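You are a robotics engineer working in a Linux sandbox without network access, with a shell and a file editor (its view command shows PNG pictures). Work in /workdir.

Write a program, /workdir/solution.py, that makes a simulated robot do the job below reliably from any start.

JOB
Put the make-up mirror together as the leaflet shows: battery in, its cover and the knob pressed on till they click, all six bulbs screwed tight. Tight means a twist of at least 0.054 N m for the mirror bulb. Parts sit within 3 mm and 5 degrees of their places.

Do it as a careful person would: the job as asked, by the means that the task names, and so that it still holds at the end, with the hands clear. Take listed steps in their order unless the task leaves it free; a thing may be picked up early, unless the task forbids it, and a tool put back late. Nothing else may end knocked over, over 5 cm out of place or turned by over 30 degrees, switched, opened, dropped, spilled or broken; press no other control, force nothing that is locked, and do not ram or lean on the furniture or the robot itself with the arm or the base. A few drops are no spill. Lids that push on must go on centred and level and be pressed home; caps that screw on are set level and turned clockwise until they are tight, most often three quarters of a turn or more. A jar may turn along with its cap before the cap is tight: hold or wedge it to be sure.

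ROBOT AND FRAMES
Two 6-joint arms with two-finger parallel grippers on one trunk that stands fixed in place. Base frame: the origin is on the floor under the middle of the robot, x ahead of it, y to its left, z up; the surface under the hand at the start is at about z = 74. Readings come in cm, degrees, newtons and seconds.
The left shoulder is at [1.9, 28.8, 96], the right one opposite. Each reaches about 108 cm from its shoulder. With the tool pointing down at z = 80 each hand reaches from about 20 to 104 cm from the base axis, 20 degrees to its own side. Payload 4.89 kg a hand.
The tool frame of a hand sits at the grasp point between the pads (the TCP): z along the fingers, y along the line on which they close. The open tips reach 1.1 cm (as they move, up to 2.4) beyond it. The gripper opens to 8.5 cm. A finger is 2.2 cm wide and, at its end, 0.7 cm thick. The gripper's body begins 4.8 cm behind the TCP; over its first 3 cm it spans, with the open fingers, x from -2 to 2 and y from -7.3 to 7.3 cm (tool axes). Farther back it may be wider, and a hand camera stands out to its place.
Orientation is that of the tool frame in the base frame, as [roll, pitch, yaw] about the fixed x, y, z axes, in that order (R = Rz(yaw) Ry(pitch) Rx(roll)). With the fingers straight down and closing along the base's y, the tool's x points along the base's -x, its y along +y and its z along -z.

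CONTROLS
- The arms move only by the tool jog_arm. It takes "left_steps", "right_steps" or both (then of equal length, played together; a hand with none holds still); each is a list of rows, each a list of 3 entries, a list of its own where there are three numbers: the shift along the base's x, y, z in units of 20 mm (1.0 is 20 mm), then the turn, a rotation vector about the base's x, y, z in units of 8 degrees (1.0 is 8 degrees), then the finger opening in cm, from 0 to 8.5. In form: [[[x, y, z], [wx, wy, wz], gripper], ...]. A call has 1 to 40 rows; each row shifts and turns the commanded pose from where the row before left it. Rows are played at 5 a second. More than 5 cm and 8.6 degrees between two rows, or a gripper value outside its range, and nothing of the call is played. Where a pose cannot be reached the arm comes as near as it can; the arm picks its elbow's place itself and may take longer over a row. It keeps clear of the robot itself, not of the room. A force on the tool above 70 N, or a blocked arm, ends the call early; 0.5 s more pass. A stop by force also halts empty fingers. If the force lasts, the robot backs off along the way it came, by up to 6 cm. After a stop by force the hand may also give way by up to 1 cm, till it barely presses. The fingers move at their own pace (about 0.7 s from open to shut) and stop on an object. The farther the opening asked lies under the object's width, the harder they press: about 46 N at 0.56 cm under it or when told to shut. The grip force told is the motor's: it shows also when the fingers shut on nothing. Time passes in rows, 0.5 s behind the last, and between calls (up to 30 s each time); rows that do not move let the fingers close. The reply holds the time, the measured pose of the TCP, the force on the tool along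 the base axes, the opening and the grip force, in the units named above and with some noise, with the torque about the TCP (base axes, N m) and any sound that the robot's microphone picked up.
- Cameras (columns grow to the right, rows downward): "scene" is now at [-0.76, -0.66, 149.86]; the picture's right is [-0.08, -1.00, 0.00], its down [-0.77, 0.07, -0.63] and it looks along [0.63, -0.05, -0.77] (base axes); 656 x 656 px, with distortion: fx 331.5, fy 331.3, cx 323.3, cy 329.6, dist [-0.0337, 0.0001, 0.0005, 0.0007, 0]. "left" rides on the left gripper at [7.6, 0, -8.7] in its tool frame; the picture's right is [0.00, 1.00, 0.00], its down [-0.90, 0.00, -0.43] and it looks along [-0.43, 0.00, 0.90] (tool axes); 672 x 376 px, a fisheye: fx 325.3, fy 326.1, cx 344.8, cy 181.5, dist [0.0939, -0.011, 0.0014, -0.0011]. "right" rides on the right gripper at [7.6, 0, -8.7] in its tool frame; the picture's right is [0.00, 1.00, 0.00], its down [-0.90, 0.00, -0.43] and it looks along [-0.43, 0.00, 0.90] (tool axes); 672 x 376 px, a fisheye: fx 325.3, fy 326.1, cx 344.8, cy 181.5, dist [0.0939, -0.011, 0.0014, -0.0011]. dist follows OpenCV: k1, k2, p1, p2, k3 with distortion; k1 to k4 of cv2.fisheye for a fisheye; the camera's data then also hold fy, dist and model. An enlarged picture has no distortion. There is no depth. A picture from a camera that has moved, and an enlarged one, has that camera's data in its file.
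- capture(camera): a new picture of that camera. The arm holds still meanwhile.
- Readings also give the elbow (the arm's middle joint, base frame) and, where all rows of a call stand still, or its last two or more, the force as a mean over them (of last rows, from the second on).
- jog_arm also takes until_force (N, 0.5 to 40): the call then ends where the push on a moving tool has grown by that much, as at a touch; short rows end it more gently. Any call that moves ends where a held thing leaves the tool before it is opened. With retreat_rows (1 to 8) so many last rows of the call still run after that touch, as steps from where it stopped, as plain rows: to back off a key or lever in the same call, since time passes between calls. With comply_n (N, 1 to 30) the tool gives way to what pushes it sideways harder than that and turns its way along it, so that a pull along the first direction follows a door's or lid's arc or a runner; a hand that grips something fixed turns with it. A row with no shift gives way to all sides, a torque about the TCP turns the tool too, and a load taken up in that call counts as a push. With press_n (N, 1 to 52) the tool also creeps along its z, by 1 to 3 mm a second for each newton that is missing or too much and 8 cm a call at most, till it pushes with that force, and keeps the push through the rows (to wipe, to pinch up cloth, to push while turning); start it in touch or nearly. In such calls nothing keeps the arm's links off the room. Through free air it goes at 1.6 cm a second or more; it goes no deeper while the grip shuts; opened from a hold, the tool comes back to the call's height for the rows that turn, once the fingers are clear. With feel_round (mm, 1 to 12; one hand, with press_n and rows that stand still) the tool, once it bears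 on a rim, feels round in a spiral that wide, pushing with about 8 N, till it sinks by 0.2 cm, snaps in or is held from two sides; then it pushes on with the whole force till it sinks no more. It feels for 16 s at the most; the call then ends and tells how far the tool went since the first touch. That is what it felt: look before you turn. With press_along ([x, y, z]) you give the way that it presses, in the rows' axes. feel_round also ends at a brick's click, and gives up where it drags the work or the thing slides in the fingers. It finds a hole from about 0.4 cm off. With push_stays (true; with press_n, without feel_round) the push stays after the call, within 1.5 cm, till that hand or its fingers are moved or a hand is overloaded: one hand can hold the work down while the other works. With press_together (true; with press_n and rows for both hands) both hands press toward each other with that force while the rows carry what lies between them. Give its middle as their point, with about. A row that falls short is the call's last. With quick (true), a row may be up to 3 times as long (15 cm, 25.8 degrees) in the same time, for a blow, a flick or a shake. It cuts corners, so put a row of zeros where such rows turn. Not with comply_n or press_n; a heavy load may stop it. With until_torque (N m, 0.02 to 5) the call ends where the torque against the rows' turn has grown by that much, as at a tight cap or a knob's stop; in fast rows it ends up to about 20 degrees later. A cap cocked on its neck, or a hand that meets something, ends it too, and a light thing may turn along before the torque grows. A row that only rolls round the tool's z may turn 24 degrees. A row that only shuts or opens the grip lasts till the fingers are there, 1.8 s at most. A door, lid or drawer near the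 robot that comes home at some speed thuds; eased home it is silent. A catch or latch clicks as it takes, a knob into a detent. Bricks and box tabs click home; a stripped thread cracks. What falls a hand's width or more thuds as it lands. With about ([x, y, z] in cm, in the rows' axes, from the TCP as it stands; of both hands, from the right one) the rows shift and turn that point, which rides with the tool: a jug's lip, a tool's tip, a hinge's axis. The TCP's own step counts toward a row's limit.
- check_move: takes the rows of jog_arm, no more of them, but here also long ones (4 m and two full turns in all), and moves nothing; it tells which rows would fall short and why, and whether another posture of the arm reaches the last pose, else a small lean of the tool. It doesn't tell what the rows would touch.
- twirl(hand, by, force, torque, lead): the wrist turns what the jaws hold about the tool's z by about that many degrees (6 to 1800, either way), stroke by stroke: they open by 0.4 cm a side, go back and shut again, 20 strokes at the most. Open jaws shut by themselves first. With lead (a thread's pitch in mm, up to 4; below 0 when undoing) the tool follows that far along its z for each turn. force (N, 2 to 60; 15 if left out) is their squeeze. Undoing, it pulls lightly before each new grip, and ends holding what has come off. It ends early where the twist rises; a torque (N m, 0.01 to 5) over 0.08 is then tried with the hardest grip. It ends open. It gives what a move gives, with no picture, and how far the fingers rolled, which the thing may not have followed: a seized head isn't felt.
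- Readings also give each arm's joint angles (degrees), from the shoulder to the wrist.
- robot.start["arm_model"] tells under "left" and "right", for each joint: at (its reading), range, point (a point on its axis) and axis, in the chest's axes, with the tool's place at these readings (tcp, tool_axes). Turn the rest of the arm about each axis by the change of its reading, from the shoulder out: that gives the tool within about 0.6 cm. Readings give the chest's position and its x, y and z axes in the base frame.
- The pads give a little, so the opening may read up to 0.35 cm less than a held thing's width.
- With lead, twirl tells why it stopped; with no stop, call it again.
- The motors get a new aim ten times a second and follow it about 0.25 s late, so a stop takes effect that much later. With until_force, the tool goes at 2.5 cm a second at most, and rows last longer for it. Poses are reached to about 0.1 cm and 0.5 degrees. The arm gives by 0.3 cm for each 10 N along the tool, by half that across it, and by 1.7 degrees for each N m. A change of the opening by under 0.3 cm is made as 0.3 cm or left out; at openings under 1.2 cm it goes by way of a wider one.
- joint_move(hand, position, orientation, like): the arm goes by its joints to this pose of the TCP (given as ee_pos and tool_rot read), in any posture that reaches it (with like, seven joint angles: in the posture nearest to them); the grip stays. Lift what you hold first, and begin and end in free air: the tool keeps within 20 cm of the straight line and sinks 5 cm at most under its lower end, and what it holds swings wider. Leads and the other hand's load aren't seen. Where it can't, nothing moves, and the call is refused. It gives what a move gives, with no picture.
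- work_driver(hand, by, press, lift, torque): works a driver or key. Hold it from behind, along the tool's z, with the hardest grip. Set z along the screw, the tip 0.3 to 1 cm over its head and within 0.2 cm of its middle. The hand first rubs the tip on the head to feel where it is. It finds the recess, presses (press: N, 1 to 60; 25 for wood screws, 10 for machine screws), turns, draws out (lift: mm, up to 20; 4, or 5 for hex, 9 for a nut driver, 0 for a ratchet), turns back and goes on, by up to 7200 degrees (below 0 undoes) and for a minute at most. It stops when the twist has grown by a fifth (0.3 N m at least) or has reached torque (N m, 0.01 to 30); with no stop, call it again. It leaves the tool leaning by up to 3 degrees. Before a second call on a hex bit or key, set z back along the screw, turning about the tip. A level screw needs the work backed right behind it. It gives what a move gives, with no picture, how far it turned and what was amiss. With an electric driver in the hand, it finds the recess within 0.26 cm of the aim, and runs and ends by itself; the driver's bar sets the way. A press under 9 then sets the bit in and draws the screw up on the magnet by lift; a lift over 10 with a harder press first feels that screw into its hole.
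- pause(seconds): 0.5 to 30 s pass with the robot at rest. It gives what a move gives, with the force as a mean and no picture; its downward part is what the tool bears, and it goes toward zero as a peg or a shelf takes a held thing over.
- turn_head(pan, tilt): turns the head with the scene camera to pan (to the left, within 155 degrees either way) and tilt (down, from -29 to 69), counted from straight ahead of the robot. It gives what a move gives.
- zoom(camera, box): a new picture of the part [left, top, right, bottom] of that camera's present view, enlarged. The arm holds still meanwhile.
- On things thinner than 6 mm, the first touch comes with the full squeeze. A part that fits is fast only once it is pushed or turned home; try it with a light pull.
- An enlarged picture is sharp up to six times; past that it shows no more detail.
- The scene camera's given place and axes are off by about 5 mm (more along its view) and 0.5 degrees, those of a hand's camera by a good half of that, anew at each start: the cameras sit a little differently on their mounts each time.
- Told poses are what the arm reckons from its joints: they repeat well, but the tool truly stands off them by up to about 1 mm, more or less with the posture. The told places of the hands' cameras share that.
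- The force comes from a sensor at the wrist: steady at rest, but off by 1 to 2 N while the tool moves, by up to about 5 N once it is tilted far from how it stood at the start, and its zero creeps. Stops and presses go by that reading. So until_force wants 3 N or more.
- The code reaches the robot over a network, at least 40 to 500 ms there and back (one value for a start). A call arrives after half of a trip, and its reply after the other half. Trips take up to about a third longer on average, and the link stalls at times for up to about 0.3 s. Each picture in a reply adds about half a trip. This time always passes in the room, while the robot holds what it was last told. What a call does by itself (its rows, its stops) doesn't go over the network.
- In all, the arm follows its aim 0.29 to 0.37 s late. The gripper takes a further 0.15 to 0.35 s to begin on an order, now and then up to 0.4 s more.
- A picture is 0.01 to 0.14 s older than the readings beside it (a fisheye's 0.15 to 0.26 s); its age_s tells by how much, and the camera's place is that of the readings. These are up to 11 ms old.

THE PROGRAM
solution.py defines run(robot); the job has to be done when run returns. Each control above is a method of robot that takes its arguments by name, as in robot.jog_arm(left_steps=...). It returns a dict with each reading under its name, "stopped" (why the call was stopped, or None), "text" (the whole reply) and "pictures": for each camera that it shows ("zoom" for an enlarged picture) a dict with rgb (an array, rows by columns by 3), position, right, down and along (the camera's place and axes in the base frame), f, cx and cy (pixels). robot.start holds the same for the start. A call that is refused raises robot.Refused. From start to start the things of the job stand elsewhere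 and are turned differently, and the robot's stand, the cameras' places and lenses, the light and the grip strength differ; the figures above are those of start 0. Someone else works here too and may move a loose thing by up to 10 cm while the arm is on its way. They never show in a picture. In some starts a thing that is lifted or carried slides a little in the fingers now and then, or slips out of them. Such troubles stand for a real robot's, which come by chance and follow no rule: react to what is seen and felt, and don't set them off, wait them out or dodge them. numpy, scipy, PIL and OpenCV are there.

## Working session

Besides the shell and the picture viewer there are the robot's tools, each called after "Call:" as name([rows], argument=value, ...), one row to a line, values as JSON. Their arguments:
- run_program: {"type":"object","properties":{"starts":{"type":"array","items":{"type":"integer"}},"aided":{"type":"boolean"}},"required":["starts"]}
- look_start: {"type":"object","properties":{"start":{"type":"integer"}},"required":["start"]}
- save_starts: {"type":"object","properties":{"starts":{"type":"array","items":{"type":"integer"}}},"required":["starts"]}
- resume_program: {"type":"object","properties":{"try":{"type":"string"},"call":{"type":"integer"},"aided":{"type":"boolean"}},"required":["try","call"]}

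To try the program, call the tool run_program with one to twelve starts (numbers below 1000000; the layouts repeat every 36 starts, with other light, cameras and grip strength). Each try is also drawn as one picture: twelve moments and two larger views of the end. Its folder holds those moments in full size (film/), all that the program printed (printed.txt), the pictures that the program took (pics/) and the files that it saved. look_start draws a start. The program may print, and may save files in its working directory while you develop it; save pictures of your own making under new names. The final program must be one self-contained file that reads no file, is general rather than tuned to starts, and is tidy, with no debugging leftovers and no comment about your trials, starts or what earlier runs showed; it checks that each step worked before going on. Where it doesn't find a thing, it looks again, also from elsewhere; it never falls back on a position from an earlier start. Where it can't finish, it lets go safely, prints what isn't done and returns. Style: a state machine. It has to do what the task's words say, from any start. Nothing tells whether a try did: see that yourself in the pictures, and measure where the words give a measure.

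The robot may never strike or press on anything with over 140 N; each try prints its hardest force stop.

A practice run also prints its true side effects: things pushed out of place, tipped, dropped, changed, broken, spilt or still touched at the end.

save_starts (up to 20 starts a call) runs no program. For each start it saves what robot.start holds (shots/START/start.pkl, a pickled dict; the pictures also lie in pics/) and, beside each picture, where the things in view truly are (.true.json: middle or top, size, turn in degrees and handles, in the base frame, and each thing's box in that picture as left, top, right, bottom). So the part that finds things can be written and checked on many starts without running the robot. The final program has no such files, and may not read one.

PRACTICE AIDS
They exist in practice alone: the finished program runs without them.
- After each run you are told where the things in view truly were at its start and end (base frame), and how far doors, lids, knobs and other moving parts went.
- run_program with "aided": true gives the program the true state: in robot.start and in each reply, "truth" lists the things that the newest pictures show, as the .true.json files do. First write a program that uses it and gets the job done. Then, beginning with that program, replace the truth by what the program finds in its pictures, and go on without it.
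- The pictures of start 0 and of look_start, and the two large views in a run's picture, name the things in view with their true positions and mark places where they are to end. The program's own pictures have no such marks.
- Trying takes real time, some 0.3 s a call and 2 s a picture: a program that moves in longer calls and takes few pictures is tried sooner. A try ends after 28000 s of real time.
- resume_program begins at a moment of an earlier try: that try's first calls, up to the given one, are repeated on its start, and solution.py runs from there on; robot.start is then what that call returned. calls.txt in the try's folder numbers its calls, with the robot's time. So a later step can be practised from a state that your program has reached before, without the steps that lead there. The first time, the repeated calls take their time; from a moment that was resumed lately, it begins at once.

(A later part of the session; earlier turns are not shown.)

```bash
cd /workdir && sed -n 300,560p dev/src/f_work.py && cat dev/src/g_job.py
```

```text
    def put(self, goals):
        """Carries the held thing to one of the goals, lines it up by sight and lets go of it there."""
        thing, nudges, choice = self.held, list(NUDGES), None
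        if thing.kind == 'bulb':        # from higher up the camera sees past the bulbs that stand about
            goals = goals + [replace(goal, hover=goal.hover + 3, dislike=goal.dislike + 0.6) for goal in goals]
        for _ in range(len(NUDGES) + 4):
            choice = (choice and self.placing([choice[0]])) or self.placing(goals)
            if not choice or not nudges:
                break
            goal, sign = choice
            self.reach(self.tool_over(goal, goal.hover), sign)
            self.check_hold()
            self.look_at_goal(goal)
            off = step_between(self.arms.tool(self.hand), self.tool_over(goal, goal.hover))
            if np.abs(off / [1, 1, 1, 6, 6, 6]).max() < 0.5 and self.lower(goal, nudges.pop(0)):
                return self.let_go(goal)
        raise Setback(f'the {thing.kind} could not be brought into its place')

    def set_aside(self):
        """Puts the held thing down where it can be taken up again."""
        thing = self.held
        rings = self.scene.ring_goals(self.scene.free_rings(thing)) if thing.kind == 'bulb' else []
        self.put(rings if rings and self.placing(rings) else self.scene.resting_goals(thing))

    def set_down(self):
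        """Lowers the held thing straight down until it bears, and lets go of it."""
        arms, hand = self.arms, self.hand
        arms.line(hand, shift(0, 0, TABLE_Z - arms.tool(hand)[2, 3]) @ arms.tool(hand), 0.4, 1, until_force=5)
        setback = self.lose(self.held, 'had to be set down')
        self.release(self.width)
        raise setback

    def tool_over(self, goal, height):
        return shift(0, 0, height) @ goal.pose @ inverse(self.hold)

    def lower(self, goal, nudge):
        """Lowers the held thing until it bears; if it has not gone into its place, lifts it again and says so."""
        arms, hand, kind = self.arms, self.hand, self.held.kind
        across = unit(arms.tool(hand)[:3, 1] * (1, 1, 0))
        aside = shift(*(nudge[0] * np.cross(across, Z) + nudge[1] * across))

        def above():
            return arms.tool(hand)[2, 3] - self.tool_over(goal, 0)[2, 3]

        arms.settle(hand, aside @ self.tool_over(goal, goal.hover - 0.6), 0.04)
        arms.sounds.clear()
        note('above', arms.force(hand), items=[(kind, arms.tool(hand) @ self.hold)])  # DEV
        arms.line(hand, aside @ self.tool_over(goal, -0.12 if goal.place else -0.6), 0.15, 1, until_force=5)
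        note('lowered', above(), arms.force(hand), arms.sounds, items=[(kind, arms.tool(hand) @ self.hold)])  # DEV
        if goal.place and above() > ENGAGED[kind]:
            arms.play(hand, [], 2, press_n=8, press_along=[0, 0, -1], feel_round=2 if kind == 'bulb' else 3)
            note('felt', above(), step_between(self.tool_over(goal, 0), arms.tool(hand)), arms.force(hand), arms.sounds, items=[(kind, arms.tool(hand) @ self.hold)])  # DEV
            arms.play(hand, (0, 0, 0.2, 0, 0, 0), 1)
        self.check_hold()
        if goal.place is None:
            return True
        if above() < ENGAGED[kind]:
            felt = step_between(self.tool_over(goal, 0), arms.tool(hand))
            self.scene.update(goal.base, shift(*felt[:2], 0) @ goal.base.pose)
            return True
        arms.line(hand, shift(0, 0, goal.hover - above()) @ arms.tool(hand), 0.5, 1)
        return False

    def let_go(self, goal):
        thing = self.held
        self.held, thing.place = None, goal.place
        self.scene.update(thing, goal.base.pose @ SEAT['frame'] if (thing.kind, goal.place) == ('frame', 'seat')
                          else goal.pose)
        self.release(self.width)
        note('let go', self.arms.force(self.hand), self.arms.sounds, items=[(thing.kind, thing.pose)])  # DEV
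        if goal.place is not None:
            self.check_place(thing)

    def check_place(self, thing):
        """Makes sure by sight that a thing sits where it was put."""
        view = (self.arms.enlarged(self.hand, thing.pose[:3, 3], 6) if thing.kind in COUNT
                else self.arms.picture(self.hand))
        about = thing.pose @ shift(0, -11.5 * (thing.kind == 'frame'), 0)
        pose, quality = fit([view], SHAPE[thing.kind], thing.pose, (0.2, 0.2, 0.2, 2, 2, 2),
                            self.scene.blockers(thing), about)
        off = step_between(about, pose @ inverse(thing.pose) @ about)[:3]
        off = abs(off[2]) if thing.kind == 'frame' else np.linalg.norm(off)      # the foot may slide with the frame
        note('placed', thing.kind, quality, off, step_between(thing.pose, pose), view=view, items=[(thing.kind, pose)])  # DEV
        if quality < 0.35 or off > 0.6:
            raise self.lose(thing, 'did not stay in its place')

    def press(self, thing):
        """Presses a part down with the shut fingertips until it clicks."""
        arms, hand, top = self.arms, self.hand, thing.pose @ shift(0, 0, SIZE[thing.kind][2] / 2)
        ways = list(product((0, 12, -12, 25, -25), range(0, 360, 30)))
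        tools = np.array([top @ turn(Z, heading) @ turn(X, 180) @ turn(Y, tilt)
                          @ shift(0.9 * np.sign(tilt), 0, -tip_reach(0)) for tilt, heading in ways])
        stations = np.stack([shift(0, 0, height) @ tools for height in (0.0, 2.0)], 1)
        options = []
        for hand in HANDS:
            cost, sign, q = postures(Space(hand, self.scene.blocks(thing), PARKS[0], 0), stations)
            cost += [abs(tilt) / 8 for tilt, _ in ways] + 2 * effort(q, arms.joints(hand))
            options.append((cost.min(), hand, sign[cost.argmin()], *stations[cost.argmin()]))
        cost, hand, sign, touching, hovering = min(options, key=lambda option: option[0])
        if not np.isfinite(cost):
            raise Setback(f'the {thing.kind} cannot be reached to press it')
        self.take_turn(hand)
        arms.line(hand, shift(0, 0, 1.5) @ arms.tool(hand))
        arms.grip(hand, 0)
        self.reach(hovering, sign)
        arms.settle(hand, hovering, 0.08)
        arms.line(hand, shift(0, 0, -0.3) @ touching, 0.2, until_force=5)
        note('touch', step_between(touching, arms.tool(hand)), arms.force(hand), arms.sounds)  # DEV
        for force in (14, 23, 32, 41, 48, 52):
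            arms.play(hand, [], 6, press_n=force, press_along=[0, 0, -1])
            note('press', force, step_between(touching, arms.tool(hand)), arms.force(hand), arms.sounds)  # DEV
            if arms.clicked():
                break
        arms.settle(hand, hovering, 0.3)
        if not arms.clicked():
            raise self.lose(thing, 'did not click')
        thing.fast = True

    # -- screwing

    def look_at_socket(self, index, pulled=0.0):
        """Measures the standing frame, above all around one socket, and the bulb in the hand.

        The frame stands where it was, or has followed a pull by `pulled`.
        """
        frame, tool = self.scene.one('frame'), self.arms.tool(self.hand)
        mouth = frame.pose @ shift(*SOCKETS[index], SOCKET_MOUTH)
        views = [self.arms.picture(self.hand), self.arms.enlarged(self.hand, moved(mouth, (0, 0, 2)), 4.5)]
        blockers = self.scene.blockers(frame, self.held)
        if self.held:
            self.look_at_held(views[1])
            blockers.append((tool @ self.hold, SHAPE['bulb']))
        for doubt in ((0.3, 0.1, 0.3, 0.6 + 2 * pulled, 1.0, 0.4), (1.2, 0.1, 1.2, 1.0, 5.0, 0.5)):
            seen, quality = best_of(fit(views, SHAPE['frame'], frame.pose @ shift(0, 0, out), doubt, blockers, mouth)
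                                    for out in {0.0, pulled})
            if quality > GOOD_FIT:
                break
        note('socket', index, quality, step_between(mouth, seen @ inverse(frame.pose) @ mouth), view=views[0], items=[('frame', seen)])  # DEV
        note('', view=views[1], items=[('frame', seen)])  # DEV
        if quality < GOOD_FIT:
            raise Setback('the frame is not where it was')
        self.scene.update(frame, seen)

    def start_thread(self, index):
        """Sets the held bulb into a socket, turns it until the thread holds it and lets go of it."""
        arms, hand, bulb, frame = self.arms, self.hand, self.held, self.scene.one('frame')
        for nudge in [(0, 0), *NUDGES]:
            stroke = self.scene.stroke(frame.pose, index, hand, arms.joints(OTHER[hand]), inverse(self.hold),
                                       bulb, SLACK)
            note('stroke', index, stroke.sign, stroke.start, stroke.length)  # DEV
            if stroke.length < FIRST_TURN[0]:
                break
            angles = np.arange(0, min(stroke.length, FIRST_TURN[1]) + 1, 7.5)
            start = stroke.start + (stroke.length - angles[-1]) / 2

            def tool_at(depth, angle=0.0):
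                return (in_socket(frame.pose, index, depth) @ shift(*nudge, 0) @ turn(Z, -start - angle)
                        @ inverse(self.hold))

            self.reach(tool_at(-1.5), stroke.sign)
            self.check_hold()
            for _ in range(3):
                before = arms.tool(hand)
                self.look_at_socket(index)
                arms.settle(hand, tool_at(-0.7), 0.04)
                if np.linalg.norm(np.cross(arms.tool(hand)[:3, 3] - before[:3, 3], frame.pose[:3, 2])) < 0.25:
                    break
            if self.turn_in(index, tool_at, angles):
                self.held, bulb.place = None, ('socket', index)
                bulb.pose = in_socket(frame.pose, index, THREAD_START + PITCH * angles[-1] / 360)
                return self.release(GLOBE)
            self.check_hold()
        raise Setback('the bulb did not catch in its socket')

    def depth_in(self, index):
        """How deep the held bulb's tip is in a socket."""
        mouth = in_socket(self.scene.one('frame').pose, index, 0)
        return -(inverse(mouth) @ self.arms.tool(self.hand) @ self.hold)[2, 3]

    def turn_in(self, index, tool_at, angles):
        """Pushes the bulb lightly on the thread and turns it; unless it then holds on, draws it out again."""
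        arms, hand, frame = self.arms, self.hand, self.scene.one('frame')
        outward = frame.pose[:3, 2]
        # The frame gives way to the push, the more so the higher up it is pushed.
        pushed = THREAD_START + 0.1 + 0.008 * (in_socket(frame.pose, index)[2, 3] - BOARD_Z - FOOT_HEIGHT)
        free = arms.steady_force(hand) @ outward
        arms.line(hand, tool_at(pushed), 0.15, 1, until_force=5)
        note('in', self.depth_in(index), pushed, bool(arms.now['stopped']), arms.steady_force(hand) @ outward - free, items=[('bulb', arms.tool(hand) @ self.hold), ('frame', frame.pose)])  # DEV
        if self.depth_in(index) > THREAD_START - 0.2:
            tools = np.array([tool_at(pushed + PITCH * angle / 360, angle) for angle in angles])
            arms.play(hand, step_between(tools[:-1], tools[1:]), 1)
            note('turned', self.depth_in(index), arms.now['stopped'], arms.steady_force(hand) @ outward - free, arms.sounds, items=[('bulb', arms.tool(hand) @ self.hold), ('frame', frame.pose)])  # DEV
            rest = THREAD_START + PITCH * angles[-1] / 360
            if self.holds_on(index, free, rest):
                arms.line(hand, shift(*(self.depth_in(index) - rest) * outward) @ arms.tool(hand), 0.3, 1)
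                return True
        arms.line(hand, shift(*(self.depth_in(index) + 1.5) * outward) @ arms.tool(hand), 0.4, 1, until_force=6)
        return False

    def holds_on(self, index, free, rest):
        """Pulls lightly at the bulb: in the thread it resists, or else the light mirror is seen to follow it."""
        arms, hand, frame = self.arms, self.hand, self.scene.one('frame')
        standing, outward = frame.pose, frame.pose[:3, 2]
        for _ in range(7):
            arms.play(hand, (*0.16 * outward, 0, 0, 0), 1)
            pull = free - arms.steady_force(hand) @ outward
            note('pull', self.depth_in(index), pull)  # DEV
            if pull > PULL:
                return True
        try:
            self.look_at_socket(index, max(rest - 0.1 - self.depth_in(index), 0))
        except Setback:
            return True     # in doubt it is safer to let go than to drag the mirror along
        followed = self.depth_in(index) > 0.1
        note('followed', self.depth_in(index))  # DEV
        self.scene.update(frame, standing)
        return followed

    def tighten(self, index, plan):
        """Twirls the bulb in a socket until it has twice stood up to the twist."""
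        arms, hand, frame, bulb = self.arms, plan.hand, self.scene.one('frame'), self.scene.at(('socket', index))
        depth = -moved(inverse(in_socket(frame.pose, index, 0)), bulb.pose[:3, 3])[2]

        angle = min(plan.length - 2 * STROKE_STEP, 120)

        def tool_at(depth):
            return in_socket(frame.pose, index, depth) @ turn(Z, -plan.start - (plan.length - angle) / 2) @ AXIAL_GRASP

        self.take_turn(hand, plan.park)
        if arms.jaws[hand] != opening_for(GLOBE):
            arms.grip(hand, opening_for(GLOBE))
        self.reach(self.farthest_behind(tool_at(0.5), plan.sign, 4.0), plan.sign)
        self.look_at_socket(index)
        arms.settle(hand, tool_at(-1.5), 0.05)
        stopped, stalls = arms.line(hand, tool_at(depth), 0.4, 1, until_force=6), 0
        total = []  # DEV
        for _ in range(0 if stopped else 18):
            arms.settle(hand, tool_at(depth), 0.08)
            reply = arms.call('twirl', hand=hand, by=float(angle), force=10, torque=TIGHT, lead=10 * PITCH)
            stopped, rolled = reply['stopped'] or '', abs(reply['fingers rolled'])
            total.append(round(rolled) if not stopped else (round(rolled), stopped[:14]))  # DEV
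            depth = min(depth + PITCH * rolled / 360, BULB_TIP - BULB_COLLAR)
            stalls = (stalls + 1 if rolled < 10 else 1) if 'twist' in stopped else 0
            if stalls == 2 or 'nothing' in stopped:
                break
        note('twirled', index, total, depth, arms.sounds, items=[('bulb', in_socket(frame.pose, index)), ('frame', frame.pose)])  # DEV
        self.release(GLOBE)
        bulb.pose = in_socket(frame.pose, index, BULB_TIP - BULB_COLLAR if stalls == 2 else depth)
        self.check_place(bulb)
        if stalls < 2:
            raise Setback('the bulb did not get tight')
        bulb.fast = True


# ---------------------------------------------------------------- the state machine

MOST_MOVES = 70
MOST_SETBACKS = 12


class Job:
    """Each state does one step and gives the state to go on with.

    A state whose work is done already just passes on, so after a setback the job runs through them anew.
    """

    def __init__(self, robot):
        self.worker = Worker(robot)
        self.scene = self.worker.scene
        self.views = []         # pictures from above, until the leaflet has been measured in them
        self.tries_to_free = 0

    def run(self):
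        state, setbacks = self.locate, 0
        while state and setbacks < MOST_SETBACKS and self.worker.moves < MOST_MOVES:
            try:
                state = state()
            except Setback as setback:
                if setbacks < 3: print(f'{state.__name__}: {setback}'[:90])  # DEV
                note('SETBACK', state.__name__, setback)  # DEV
                state, setbacks = self.recover, setbacks + 1
        self.finish()

    # -- states

    def locate(self):
        if not self.scene.things:
            self.views = self.worker.locate()
        return self.calibrate

    def calibrate(self):
        for hand in reversed(HANDS):
            if hand not in self.worker.calibrated:
                self.worker.calibrate(hand)
        return self.survey

    def survey(self):
        for thing in self.scene.things:
            if thing.lost:
                self.worker.find_again(thing)
        views = self.worker.survey()
        if self.views:
            for view in self.views:
                view.correct(self.worker.arms.mount_error[view.hand])
            self.scene.one('leaflet').pose, _ = find_leaflet(self.views + views, self.scene.one('board').pose)
            self.views = []
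            note('things', items=[(t.kind, t.pose) for t in self.scene.things[1:]])  # DEV
        return self.insert_battery

    def insert_battery(self):
        return self.press_cover if self.seat('battery') else self.insert_battery

    def press_cover(self):
        return self.press_knob if self.seat('cover') and self.press('cover') else self.press_cover

    def press_knob(self):
        return self.stand_bulbs if self.seat('knob') and self.press('knob') else self.press_knob

    def stand_bulbs(self):
        """Stands the bulbs in their rings, from where they can be taken end on, while the frame is out of the way."""
        if self.scene.one('frame').place is None:
            lying = [bulb for bulb in self.scene.every('bulb') if bulb.place is None]
            if self.move_one_of(lying, lambda bulb: self.scene.ring_goals(self.scene.free_rings(bulb))):
                return self.stand_bulbs
        return self.place_foot

    def place_foot(self):
        """Measures the foot anew, and shifts it a little if the arms could not get at all sockets as it stands."""
        foot = self.scene.one('foot')
        if self.scene.one('frame').place is None:
            self.worker.find_again(foot)
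            goal = None if self.scene.sockets_in_reach(foot.pose) else self.scene.better_foot_place()
            if goal and self.move_one_of([foot], lambda _: [goal]):
                foot.lost = True
                self.worker.find_again(foot)
        return self.raise_frame

    def raise_frame(self):
        return self.screw_bulbs if self.seat('frame') else self.raise_frame

    def screw_bulbs(self):
        frame = self.scene.one('frame')
        for index in self.open_sockets():
            plan = self.scene.screwing(frame.pose, index)
            if plan is None:
                continue
            if self.scene.at(('socket', index)):
                self.worker.tighten(index, plan)
            elif self.fetch_bulb(plan):
                self.worker.start_thread(index)
            return self.screw_bulbs
        return None

    def recover(self):
        """Empties the hand."""
        if self.worker.held:
            self.tries_to_free += 1
            self.worker.check_hold()
            if self.tries_to_free > 3:
                self.worker.set_down()
            self.worker.set_aside()
        self.tries_to_free = 0
        return self.locate

    def finish(self):
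        """Lets go of everything, draws both arms back and tells what is not done."""
        for step in [self.recover] * 4 + [self.worker.park]:
            try:
                step()
            except Setback as setback:
                print(f'finish: {setback}')
        left = [kind for kind in SEAT if not self.is_done(kind)] + [f'bulb {i + 1}' for i in self.open_sockets()]
        print('Not done: ' + ', '.join(left) if left else 'The mirror is put together.')

    # -- what the states share

    def is_done(self, kind):
        thing = self.scene.one(kind)
        return thing is not None and thing.place == 'seat' and (thing.fast or kind in ('battery', 'frame'))

    def open_sockets(self):
        bulbs = [self.scene.at(('socket', index)) for index in range(len(SOCKETS))]
        return [index for index, bulb in enumerate(bulbs) if bulb is None or not bulb.fast]

    def seat(self, kind):
        """Brings a part to its seat on the foot, or a step nearer to that; tells whether it is there."""
        thing = self.scene.one(kind)
        if thing is None:
            raise Setback(f'the {kind} was not found')
        if thing.place is None and not self.move_one_of([thing], lambda _: self.scene.seat_goals(kind)):
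            self.make_way(thing)
        return thing.place == 'seat'

    def press(self, kind):
        thing = self.scene.one(kind)
        if not thing.fast:
            self.worker.press(thing)
        return thing.fast

    def move_one_of(self, things, goals_for):
        """Takes the handiest of the things to one of its goals, or else to where that can be done from."""
        for parks in (PARKS[:1], PARKS[1:]):
            plans = [(self.scene.transfer(thing, goals_for(thing), parks=parks), thing) for thing in things]
            if any(plan for plan, _ in plans):
                plan, thing = min((option for option in plans if option[0]), key=lambda option: option[0].cost)
                goals = goals_for(thing)
                self.worker.take(thing, plan)
                self.worker.put(goals)
                return True
        for thing in things:
            plan = self.scene.relay(thing, goals_for(thing))
            if plan:
                self.worker.take(thing, plan)
                self.worker.put([plan.goal])
                return True
        return False

    def make_way(self, thing):
        """Moves the nearest loose part away from a thing that no hand can get at."""
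        def away(other):
            rings = self.scene.ring_goals(self.scene.free_rings(other)) if other.kind == 'bulb' else []
            return rings or [goal for goal in self.scene.resting_goals(other) if distance(goal.pose, thing.pose) > 12]

        loose = [other for other in self.scene.things if other.kind in COUNT and other is not thing
                 and other.place is None and distance(other.pose, thing.pose) < 20]
        for other in sorted(loose, key=lambda other: distance(other.pose, thing.pose)):
            if self.move_one_of([other], away):
                return
        raise self.worker.lose(thing, 'cannot be reached')

    def fetch_bulb(self, screwing):
        """Takes a standing bulb with the hand that is to screw it in, or first brings one within its reach."""
        scene = self.scene

        def lifting(bulb, ring):
            source = bulb.pose if bulb.place == ('ring', ring) else scene.ring_pose(ring)
            return scene.transfer(bulb, scene.ring_goals([ring]), [screwing.hand], [screwing.park], source)

        spare = [bulb for bulb in scene.every('bulb') if bulb.place is None or bulb.place[0] == 'ring']
        if not spare:
            raise Setback('a bulb was not found')
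        plans = [(lifting(bulb, bulb.place[1]), bulb) for bulb in spare if bulb.place]
        if any(plan for plan, _ in plans):
            plan, bulb = min((option for option in plans if option[0]), key=lambda option: option[0].cost)
            self.worker.take(bulb, plan)
            return True
        handy = {bulb: [ring for ring in scene.free_rings(bulb) if lifting(bulb, ring)] for bulb in spare}
        if not self.move_one_of(spare, lambda bulb: scene.ring_goals(handy[bulb])):
            raise self.worker.lose(spare[0], 'cannot be reached')
        return False


def run(robot):
    note.start(robot); job = Job(robot); note.worker = job.worker; note.restore(job.worker)  # DEV
    try: return job.run()  # DEV
    finally: note.end()  # DEV
    Job(robot).run()
```

```bash
cd /workdir && cat dev/src/d_see.py
```

```text
# ---------------------------------------------------------------- pictures and outlines

CAMERA_AXIS = unit([-0.43, 0, 0.903])
CAMERA = pose_of((7.6, 0, -8.7), CAMERA_AXIS, Y)     # the hand camera in the tool frame
CHANNELS = np.array([[1 / 3, 1 / 3, 1 / 3], [1.6, -1.6, 0], [0.8, 0.8, -1.6]], np.float32)


class Solid:
    """A convex piece of a thing; its silhouette and its sharp edges show in pictures."""

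    def __init__(self, points, creases=False, shown=True):
        hull = ConvexHull(points)
        self.planes = np.unique(hull.equations.round(5), axis=0)
        self.centre = hull.points.mean(0)
        self.radius = np.linalg.norm(hull.points - self.centre, axis=1).max()
        face, corner = np.nonzero((hull.neighbors > np.arange(len(hull.neighbors))[:, None]) & shown)
        self.ends = hull.points[np.stack([hull.simplices[face, (corner + k) % 3] for k in (1, 2)], 1)]
        self.normals = hull.equations[np.stack([face, hull.neighbors[face, corner]], 1), :3]
        self.sharp = ((self.normals[:, 0] * self.normals[:, 1]).sum(1) < 0.5) & creases

    def edges_seen_from(self, eye):
        facing = np.einsum('efk,ek->ef', self.normals, eye - self.ends[:, 0]) > 0
        return self.ends[(facing[:, 0] != facing[:, 1]) | (self.sharp & facing.any(1))]

    def hides(self, points, eye):
        sight = eye - points
        along = np.clip(((self.centre - points) * sight).sum(1) / (sight * sight).sum(1), 0, 1)
        hidden = np.linalg.norm(points + along[:, None] * sight - self.centre, axis=1) < self.radius
        height = points[hidden] @ self.planes[:, :3].T + self.planes[:, 3] + 0.02
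        slope = sight[hidden] @ self.planes[:, :3].T
        crossing = -height / np.where(np.abs(slope) < 1e-9, 1e-9, slope)
        hidden[hidden] = (np.where(slope < -1e-9, crossing, 0).max(1, initial=0)
                          < np.where(slope >= -1e-9, crossing, 1).min(1, initial=1))
        return hidden


class Marking:
    """A flat outline, running anticlockwise as seen from the side on which it shows."""

    def __init__(self, points):
        self.ends = np.stack([points, np.roll(points, -1, 0)], 1)
        self.normal = unit(np.cross(self.ends[:, 0], self.ends[:, 1]).sum(0))

    def edges_seen_from(self, eye):
        return self.ends if unit(eye - self.ends[0, 0]) @ self.normal > 0.15 else self.ends[:0]

    def hides(self, points, eye):
        return np.zeros(len(points), bool)


def circle(centre, radius, count=36):
    angle = np.linspace(0, 2 * np.pi, count, endpoint=False)
    return np.add(centre, radius * np.c_[np.cos(angle), np.sin(angle), 0 * angle])


def rectangle(centre, size, radius=0.0):
    corners = []
    for quarter, sign in enumerate([(1, 1), (-1, 1), (-1, -1), (1, -1)]):
        angle = (quarter + np.linspace(0, 1, 9 if radius else 1)) * np.pi / 2
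        flat = np.multiply(sign, np.divide(size, 2) - radius) + radius * np.c_[np.cos(angle), np.sin(angle)]
        corners.append(np.c_[flat, 0 * angle])
    return np.add(centre, np.vstack(corners))


def slab(centre, size, heights, radius=0.0, bevel=0.0, **options):
    """An upright prism between two heights, its corners and its edges rounded."""
    low, high = heights
    layers = [(z, bevel * (1 - np.cos(a))) for a in np.radians((0, 30, 60, 90) if bevel else (0,))
              for z in (low + bevel * (1 - np.sin(a)), high - bevel * (1 - np.sin(a)))]
    return Solid(np.vstack([rectangle((*centre, z), np.subtract(size, 2 * inset), max(radius - inset, 0))
                            for z, inset in layers]), **options)


def lathed(centre, profile, **options):
    return Solid(np.vstack([circle((*centre, z), radius) for radius, z in profile]), **options)


def ring_shape(index):
    return [lathed(RINGS[index], [(1.3, 0), (1.3, RING_HEIGHT)], creases=True),
            Marking(circle((*RINGS[index], RING_HEIGHT), 0.7))]


def socket_shape(index):
    return [lathed(SOCKETS[index], [(1.16, 0.9), (1.16, SOCKET_MOUTH - 0.08), (1.08, SOCKET_MOUTH)])]


SHAPE = {
    'board': [Marking(rectangle((*BOARD_MIDDLE, 0), BOARD_SIZE - 1.18))]
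    + [piece for i in range(len(RINGS)) for piece in ring_shape(i)],
    'foot': [slab((0, 0), (20, 13.5), (-1.6, 0), 2.25, 0.1), slab((-4, -3), (6.9, 3.9), (0, 0.75)),
             slab((0, 3.5), (5.3, 3.0), (0, 3.6)), Marking(circle((6, -3, 0.05), 0.9))],
    'frame': [slab((0, 0), (20, 23), (-0.9, 0.9), 1.2, 0.1), slab((0, -15), (3.72, 7), (-0.9, 0.9), 0.1, 0.1),
              Marking(rectangle((0, 0, 0.95), (11.2, 20.4)))]
    + [piece for i in range(len(SOCKETS)) for piece in socket_shape(i)],
    'leaflet': [Solid(moved(LEAFLET_FACE, np.vstack([rectangle((0, 14.85, z), (42.3, 29.7)) for z in (0, -0.1)])))],
    'battery': [slab((0, 0), SIZE['battery'][:2], (-1.0, 1.0), 0.22, 0.22),
                Marking(rectangle((0, 0, 0.94), np.subtract(SIZE['battery'][:2], 0.12), 0.16))],
    'cover': [slab((0, 0), SIZE['cover'][:2], (-1.25, 1.25), 0.38, 0.2),
              Marking(rectangle((0, 0, 1.195), np.subtract(SIZE['cover'][:2], 0.11), 0.32))],
    'knob': [lathed((0, 0), [(1.32, -0.85), (1.32, 0.58), (1.17, 0.85)]), Marking(circle((0, 0, 0.85), 1.17))],
    'bulb': [lathed((0, 0), [(0.95, -1.65), (1.51, -1.1), (1.7, -0.55), (1.73, 0), (1.69, 0.65), (1.54, 1.1),
                             (1.35, 1.45), (0.95, 1.8), (0.3, 2.05)]),
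             lathed((0, 0), [(0.95, -BULB_COLLAR), (0.95, -1.4)]),
             lathed((0, 0), [(0.41, -BULB_TIP), (0.65, 0.24 - BULB_TIP), (0.65, -BULB_COLLAR)])],
}


def finger_shape(opening):
    tip, pad = tip_reach(opening), opening / 2
    plate = list(product((-1.2, 1.2), (pad - 0.08, pad + 0.9), (tip + 0.1, tip - 3.9)))
    linkage = [(way * x, y, z) for way in (1, -1) for x, y, z in (
        (0.9, pad + 0.7, tip - 0.4), (0.9, pad + 1.4, tip - 0.5), (2.1, pad + 0.2, tip - 3.3),
        (2.1, pad + 2.0, tip - 2.8), (1.2, pad + 3.4, tip - 3.6), (2.1, 0.3, -6.0), (2.1, 7.0, -7.5))]
    return [Solid(np.multiply(points, (1, way, 1)), shown=False) for points in (plate, linkage) for way in (1, -1)]


def through_lens(picture, local):
    """Pixels of points given in the camera's own frame."""
    radius = np.maximum(np.hypot(local[..., 0], local[..., 1]), 1e-9)
    if picture.get('model') == 'fisheye':
        angle = np.minimum(np.arctan2(radius, local[..., 2]), 1.5)
        scale = angle * np.polyval([*picture['dist'][::-1], 1], angle ** 2) / radius
    else:
        scale = 1 / np.maximum(local[..., 2], 1e-3)
    focal = (picture['f'], picture.get('fy', picture['f']))
    return local[..., :2] * scale[..., None] * focal + (picture['cx'], picture['cy'])


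class View:
    """A picture of a hand camera with all that is needed to measure in it."""

    def __init__(self, picture, hand, tool, opening, mount_error):
        self.picture, self.hand, self.tool = picture, hand, tool
        self.rgb = picture['rgb'].astype(np.float32)
        self.told = np.eye(4)
        self.told[:3] = np.c_[picture['right'], picture['down'], picture['along'], picture['position']]
        self.fingers = [(tool, finger_shape(opening))]
        self.focal = float(picture['f'])
        self.channels = self.rgb @ CHANNELS.T
        self.fields = {}
        self.correct(mount_error)

    def correct(self, mount_error):
        self.camera = self.tool @ mount_error @ inverse(self.tool) @ self.told
        self.eye = self.camera[:3, 3]

    def project(self, points):
        return through_lens(self.picture, (np.asarray(points, float) - self.eye) @ self.camera[:3, :3])

    def holds(self, pixels, margin=3):
        return ((pixels > margin) & (pixels < np.array(self.rgb.shape[1::-1]) - 1 - margin)).all(-1)

    def sees(self, points, blockers=()):
        """Which points lie in the picture with neither the fingers nor a blocker (pose, shape) before them."""
        seen = self.holds(self.project(points))
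        for pose, shape in [*self.fingers, *blockers]:
            local, eye = moved(inverse(pose), points), moved(inverse(pose), self.eye)
            for piece in shape:
                seen[seen] = ~piece.hides(local[seen], eye)
        return seen

    def pixels_per_cm(self, point):
        return self.focal / np.linalg.norm(point - self.eye, axis=-1)

    def field(self, blur):
        """Edge directions as vectors of doubled angle, about one long on a clean edge and short on texture."""
        blur = round(max(blur, 0.7) * 2) / 2
        if blur not in self.fields:
            smooth = cv2.GaussianBlur(self.channels, (0, 0), max(0.5 * blur, 0.8))
            dx, dy = (cv2.Sobel(smooth, cv2.CV_32F, *order, scale=1 / 8) for order in ((1, 0), (0, 1)))
            tensor = np.dstack([(dx * dx - dy * dy).sum(2), 2 * (dx * dy).sum(2), (dx * dx + dy * dy).sum(2)])
            tensor = cv2.GaussianBlur(tensor, (0, 0), 0.6 * blur)
            faint = 0.07 * (smooth[..., 0] + 25) / max(blur, 1.5)
            self.fields[blur] = tensor[..., :2] / (tensor[..., 2] + faint ** 2)[..., None]
        return self.fields[blur]


def sample(image, pixels):
    """Values of an image at pixel positions given as a two-dimensional array."""
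    pixels = np.clip(pixels, -100, 3000).astype(np.float32)
    return cv2.remap(image, pixels[..., 0], pixels[..., 1], cv2.INTER_LINEAR, borderMode=cv2.BORDER_CONSTANT)


def along_edges(view, pixels, normals, blur):
    """How well the picture's edges at these pixels run across the given normals, from -1 to 1."""
    found, (nx, ny) = sample(view.field(blur), pixels), np.moveaxis(normals, -1, 0)
    return found[..., 0] * (nx * nx - ny * ny) + found[..., 1] * 2 * nx * ny


class Outline:
    """Points along the edges that a shape shows in a view, with the edges' normals in the picture."""

    def __init__(self, view, shape, pose, blockers=(), count=260):
        self.view = view
        eye = moved(inverse(pose), view.eye)
        edges = [piece.edges_seen_from(eye) for piece in shape]
        owner = np.repeat(np.arange(len(shape)), [len(e) for e in edges])
        edges = np.concatenate(edges)
        cuts = (np.linalg.norm(edges[:, 1] - edges[:, 0], axis=1) / 1.5).astype(int) + 1
        part = np.arange(cuts.sum()) - np.repeat(np.cumsum(cuts) - cuts, cuts)
        along = np.repeat((edges[:, 1] - edges[:, 0]) / cuts[:, None], cuts, 0)
        ends, owner = np.repeat(edges[:, 0], cuts, 0) + (part + 1)[:, None] * along, np.repeat(owner, cuts)
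        sight = ends - along / 2 - eye
        length = np.cumsum(np.linalg.norm(np.cross(along, sight), axis=1) / (sight * sight).sum(1)
                           * view.holds(view.project(moved(pose, ends - along / 2)), -20))
        spacing = max(length[-1] / count, 1.5 / view.focal) if len(length) else 1
        marks = np.arange(spacing / 2, length[-1], spacing) if len(length) else np.zeros(0)
        index = np.searchsorted(length, marks)
        share = (length[index] - marks) / np.diff(length, prepend=0)[index]
        points = ends[index] - share[:, None] * along[index]
        seen = view.sees(moved(pose, points), blockers)
        for number, piece in enumerate(shape):
            others = seen & (owner[index] != number)
            seen[others] = ~piece.hides(points[others], eye)
        self.points, self.owner = points[seen], owner[index][seen]
        self.pixels = view.project(moved(pose, self.points))
        tangent = unit(view.project(moved(pose, self.points + 0.01 * unit(along[index][seen]))) - self.pixels)
        self.normals = tangent[:, ::-1] * (1, -1)
        self.scale = view.pixels_per_cm(moved(pose, self.points))

    def agreement(self, poses, blur):
        """For each pose, the sum of how well the points fall on edges of the right direction."""
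        if not len(self.points):
            return np.zeros(len(poses))
        pixels = self.view.project(moved(poses, self.points))
        return along_edges(self.view, pixels, self.normals, blur * np.median(self.scale)).sum(1)

    def measure(self, reach):
        """Looks across each point for the picture's edge: how far off it lies in pixels, and how clear it is."""
        if not len(self.points):
            return np.zeros(0), np.zeros(0)
        span = max(reach * np.median(self.scale), 2.5)
        pitch = max(span / 12, 0.5)
        offsets = np.arange(-int(span / pitch) - 2, int(span / pitch) + 3) * pitch
        across = self.pixels[:, None] + offsets[:, None] * self.normals[:, None]
        tangent = self.normals[:, None, ::-1] * (1, -1) * max(pitch, 1.0)
        profile = np.mean([sample(self.view.channels, across + k * tangent) for k in (-2, -1, 0, 1, 2)], 0)
        change = np.linalg.norm(profile[:, 3:] + profile[:, 2:-1] - profile[:, 1:-2] - profile[:, :-3], axis=2)
        change /= profile[..., 0].mean(1, keepdims=True) + 25
        offsets = offsets[1:-2] + pitch / 2
        peak = (change[:, 1:-1] >= change[:, :-2]) & (change[:, 1:-1] > change[:, 2:])
        merit = np.sqrt(change[:, 1:-1]) * peak * np.exp(-0.7 * (offsets[1:-1] / span) ** 2)
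        best, row = merit.argmax(1) + 1, np.arange(len(change))
        before, top, after = (change[row, best + k] for k in (-1, 0, 1))
        fraction = np.clip(0.5 * (before - after) / np.minimum(before - 2 * top + after, -1e-6), -0.5, 0.5)
        clear = np.clip(top / (0.12 * min(pitch, 1.0)) - 0.4, 0, 1) * peak.any(1) * self.view.holds(across).all(1)
        return offsets[best] + fraction * pitch, clear


def rigid_fit(residuals, doubt, start):
    """One step of least squares on `residuals(values)`, each value tied to zero by its doubt."""
    free = np.flatnonzero(doubt > 0)
    now = residuals(start)
    slopes = np.stack([(residuals(start + 0.01 * np.eye(len(start))[i]) - now) / 0.01 for i in free], 1)
    prior = np.diag(1 / doubt[free] ** 2)
    values = start.copy()
    values[free] -= np.linalg.solve(slopes.T @ slopes + prior, slopes.T @ now + prior @ start[free])
    return values


def edge_terms(outline, reach):
    """Where the edges were found and how much each counts; stray edges count for little."""
    offset, clear = outline.measure(reach)
    tolerance = np.maximum(0.45 * reach * outline.scale, 1.2)
    weight = clear / (1 + (offset / tolerance) ** 2) ** 2
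    noise = np.maximum(0.1 * outline.scale, 2.0)
    return outline.pixels + offset[:, None] * outline.normals, np.sqrt(weight) / noise


def fit(views, shape, guess, doubt, blockers=(), about=None, search=True):
    """Fits a shape to the edges in the views, and tells which share of its outline then lies on an edge.

    `doubt` is how far the guess may be off along and about the axes of the frame `about`
    (by default the base axes at the guess); zero holds that freedom fixed.
    """
    doubt = np.array(doubt, float)
    about = shift(*guess[:3, 3]) if about is None else about
    held = inverse(about) @ guess

    def pose(values):
        return about @ motion(values) @ held

    def outlines(values, count):
        return [Outline(view, shape, pose(values), blockers, count) for view in views]

    values, spread = np.zeros(6), doubt.copy()
    rng = np.random.default_rng(0)
    for blur in doubt[:3].max() * np.array([0.4, 0.25, 0.15, 0.1]) if search else ():
        trials = np.vstack([values, values + rng.normal(size=(400, 6)) * spread])
        lines = outlines(values, 120)
        score = sum(line.agreement(pose(trials), blur) for line in lines)
        score = score / max(sum(len(line.points) for line in lines), 1)
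        score -= 0.006 * ((trials / np.maximum(doubt, 1e-9)) ** 2).sum(1)
        best = trials[np.argsort(-score)[:12]]
        values, spread = best[0], np.maximum(1.2 * best.std(0), 0.35 * spread)
    for reach in (0.3, 0.2, 0.15, 0.1, 0.1):
        lines = outlines(values, 400)
        terms = [edge_terms(line, reach) for line in lines]

        def residuals(trial):
            return np.concatenate([((line.view.project(moved(pose(trial), line.points)) - found)
                                    * line.normals).sum(1) * weight for line, (found, weight) in zip(lines, terms)])

        values = rigid_fit(residuals, doubt, values)
    lines = outlines(values, 400)
    points = sum(len(line.points) for line in lines)
    support = sum(line.agreement(pose(values)[None], 0.04)[0] for line in lines)
    return pose(values), support / (points + 10)


def best_of(fits):
    return max(fits, key=lambda found: found[1])


def mount_error(values):
    return shift(*CAMERA[:3, 3]) @ motion(values) @ shift(*-CAMERA[:3, 3])


def calibrate(views, things, blockers):
    """Finds how a hand camera sits on its mount from views of things that stand level and still."""
    def unpack(values):
        for view in views:
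            view.correct(mount_error(values[:6]))
        return [stepped(thing.pose, step) for thing, step in zip(things, values[6:].reshape(-1, 6))]

    def others(thing):
        return [(other.pose, SHAPE[other.kind]) for other in blockers if other is not thing]

    doubt = np.array([0.35, 0.35, 0.35, 0.4, 0.4, 0.4] + [1, 1, 0, 0, 0, 2] * len(things))
    values = np.zeros(len(doubt))
    unpack(values)
    pairs = list(product(views, range(len(things))))
    seen = [fit([view], SHAPE[things[i].kind], things[i].pose, (0.6, 0.6, 0.4, 0, 0, 1), others(things[i]))[0]
            for view, i in pairs]
    for reach in (0.12, 0.2, 0.12, 0.1):
        lines = [Outline(view, SHAPE[things[i].kind], pose, others(things[i]), 600)
                 for (view, i), pose in zip(pairs, seen)]
        terms = [edge_terms(line, reach) for line in lines]

        def residuals(trial):
            poses = unpack(trial)
            return np.concatenate([((view.project(moved(poses[i], line.points)) - found) * line.normals).sum(1)
                                   * weight for (view, i), line, (found, weight) in zip(pairs, lines, terms)])

        values = rigid_fit(residuals, doubt, rigid_fit(residuals, doubt, values))
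        poses = unpack(values)
        seen = [poses[i] for _, i in pairs]
    support = sum(line.agreement(pose[None], 0.04)[0] for line, pose in zip(lines, seen))
    return mount_error(values[:6]), poses, support / (sum(len(line.points) for line in lines) + 10)
```

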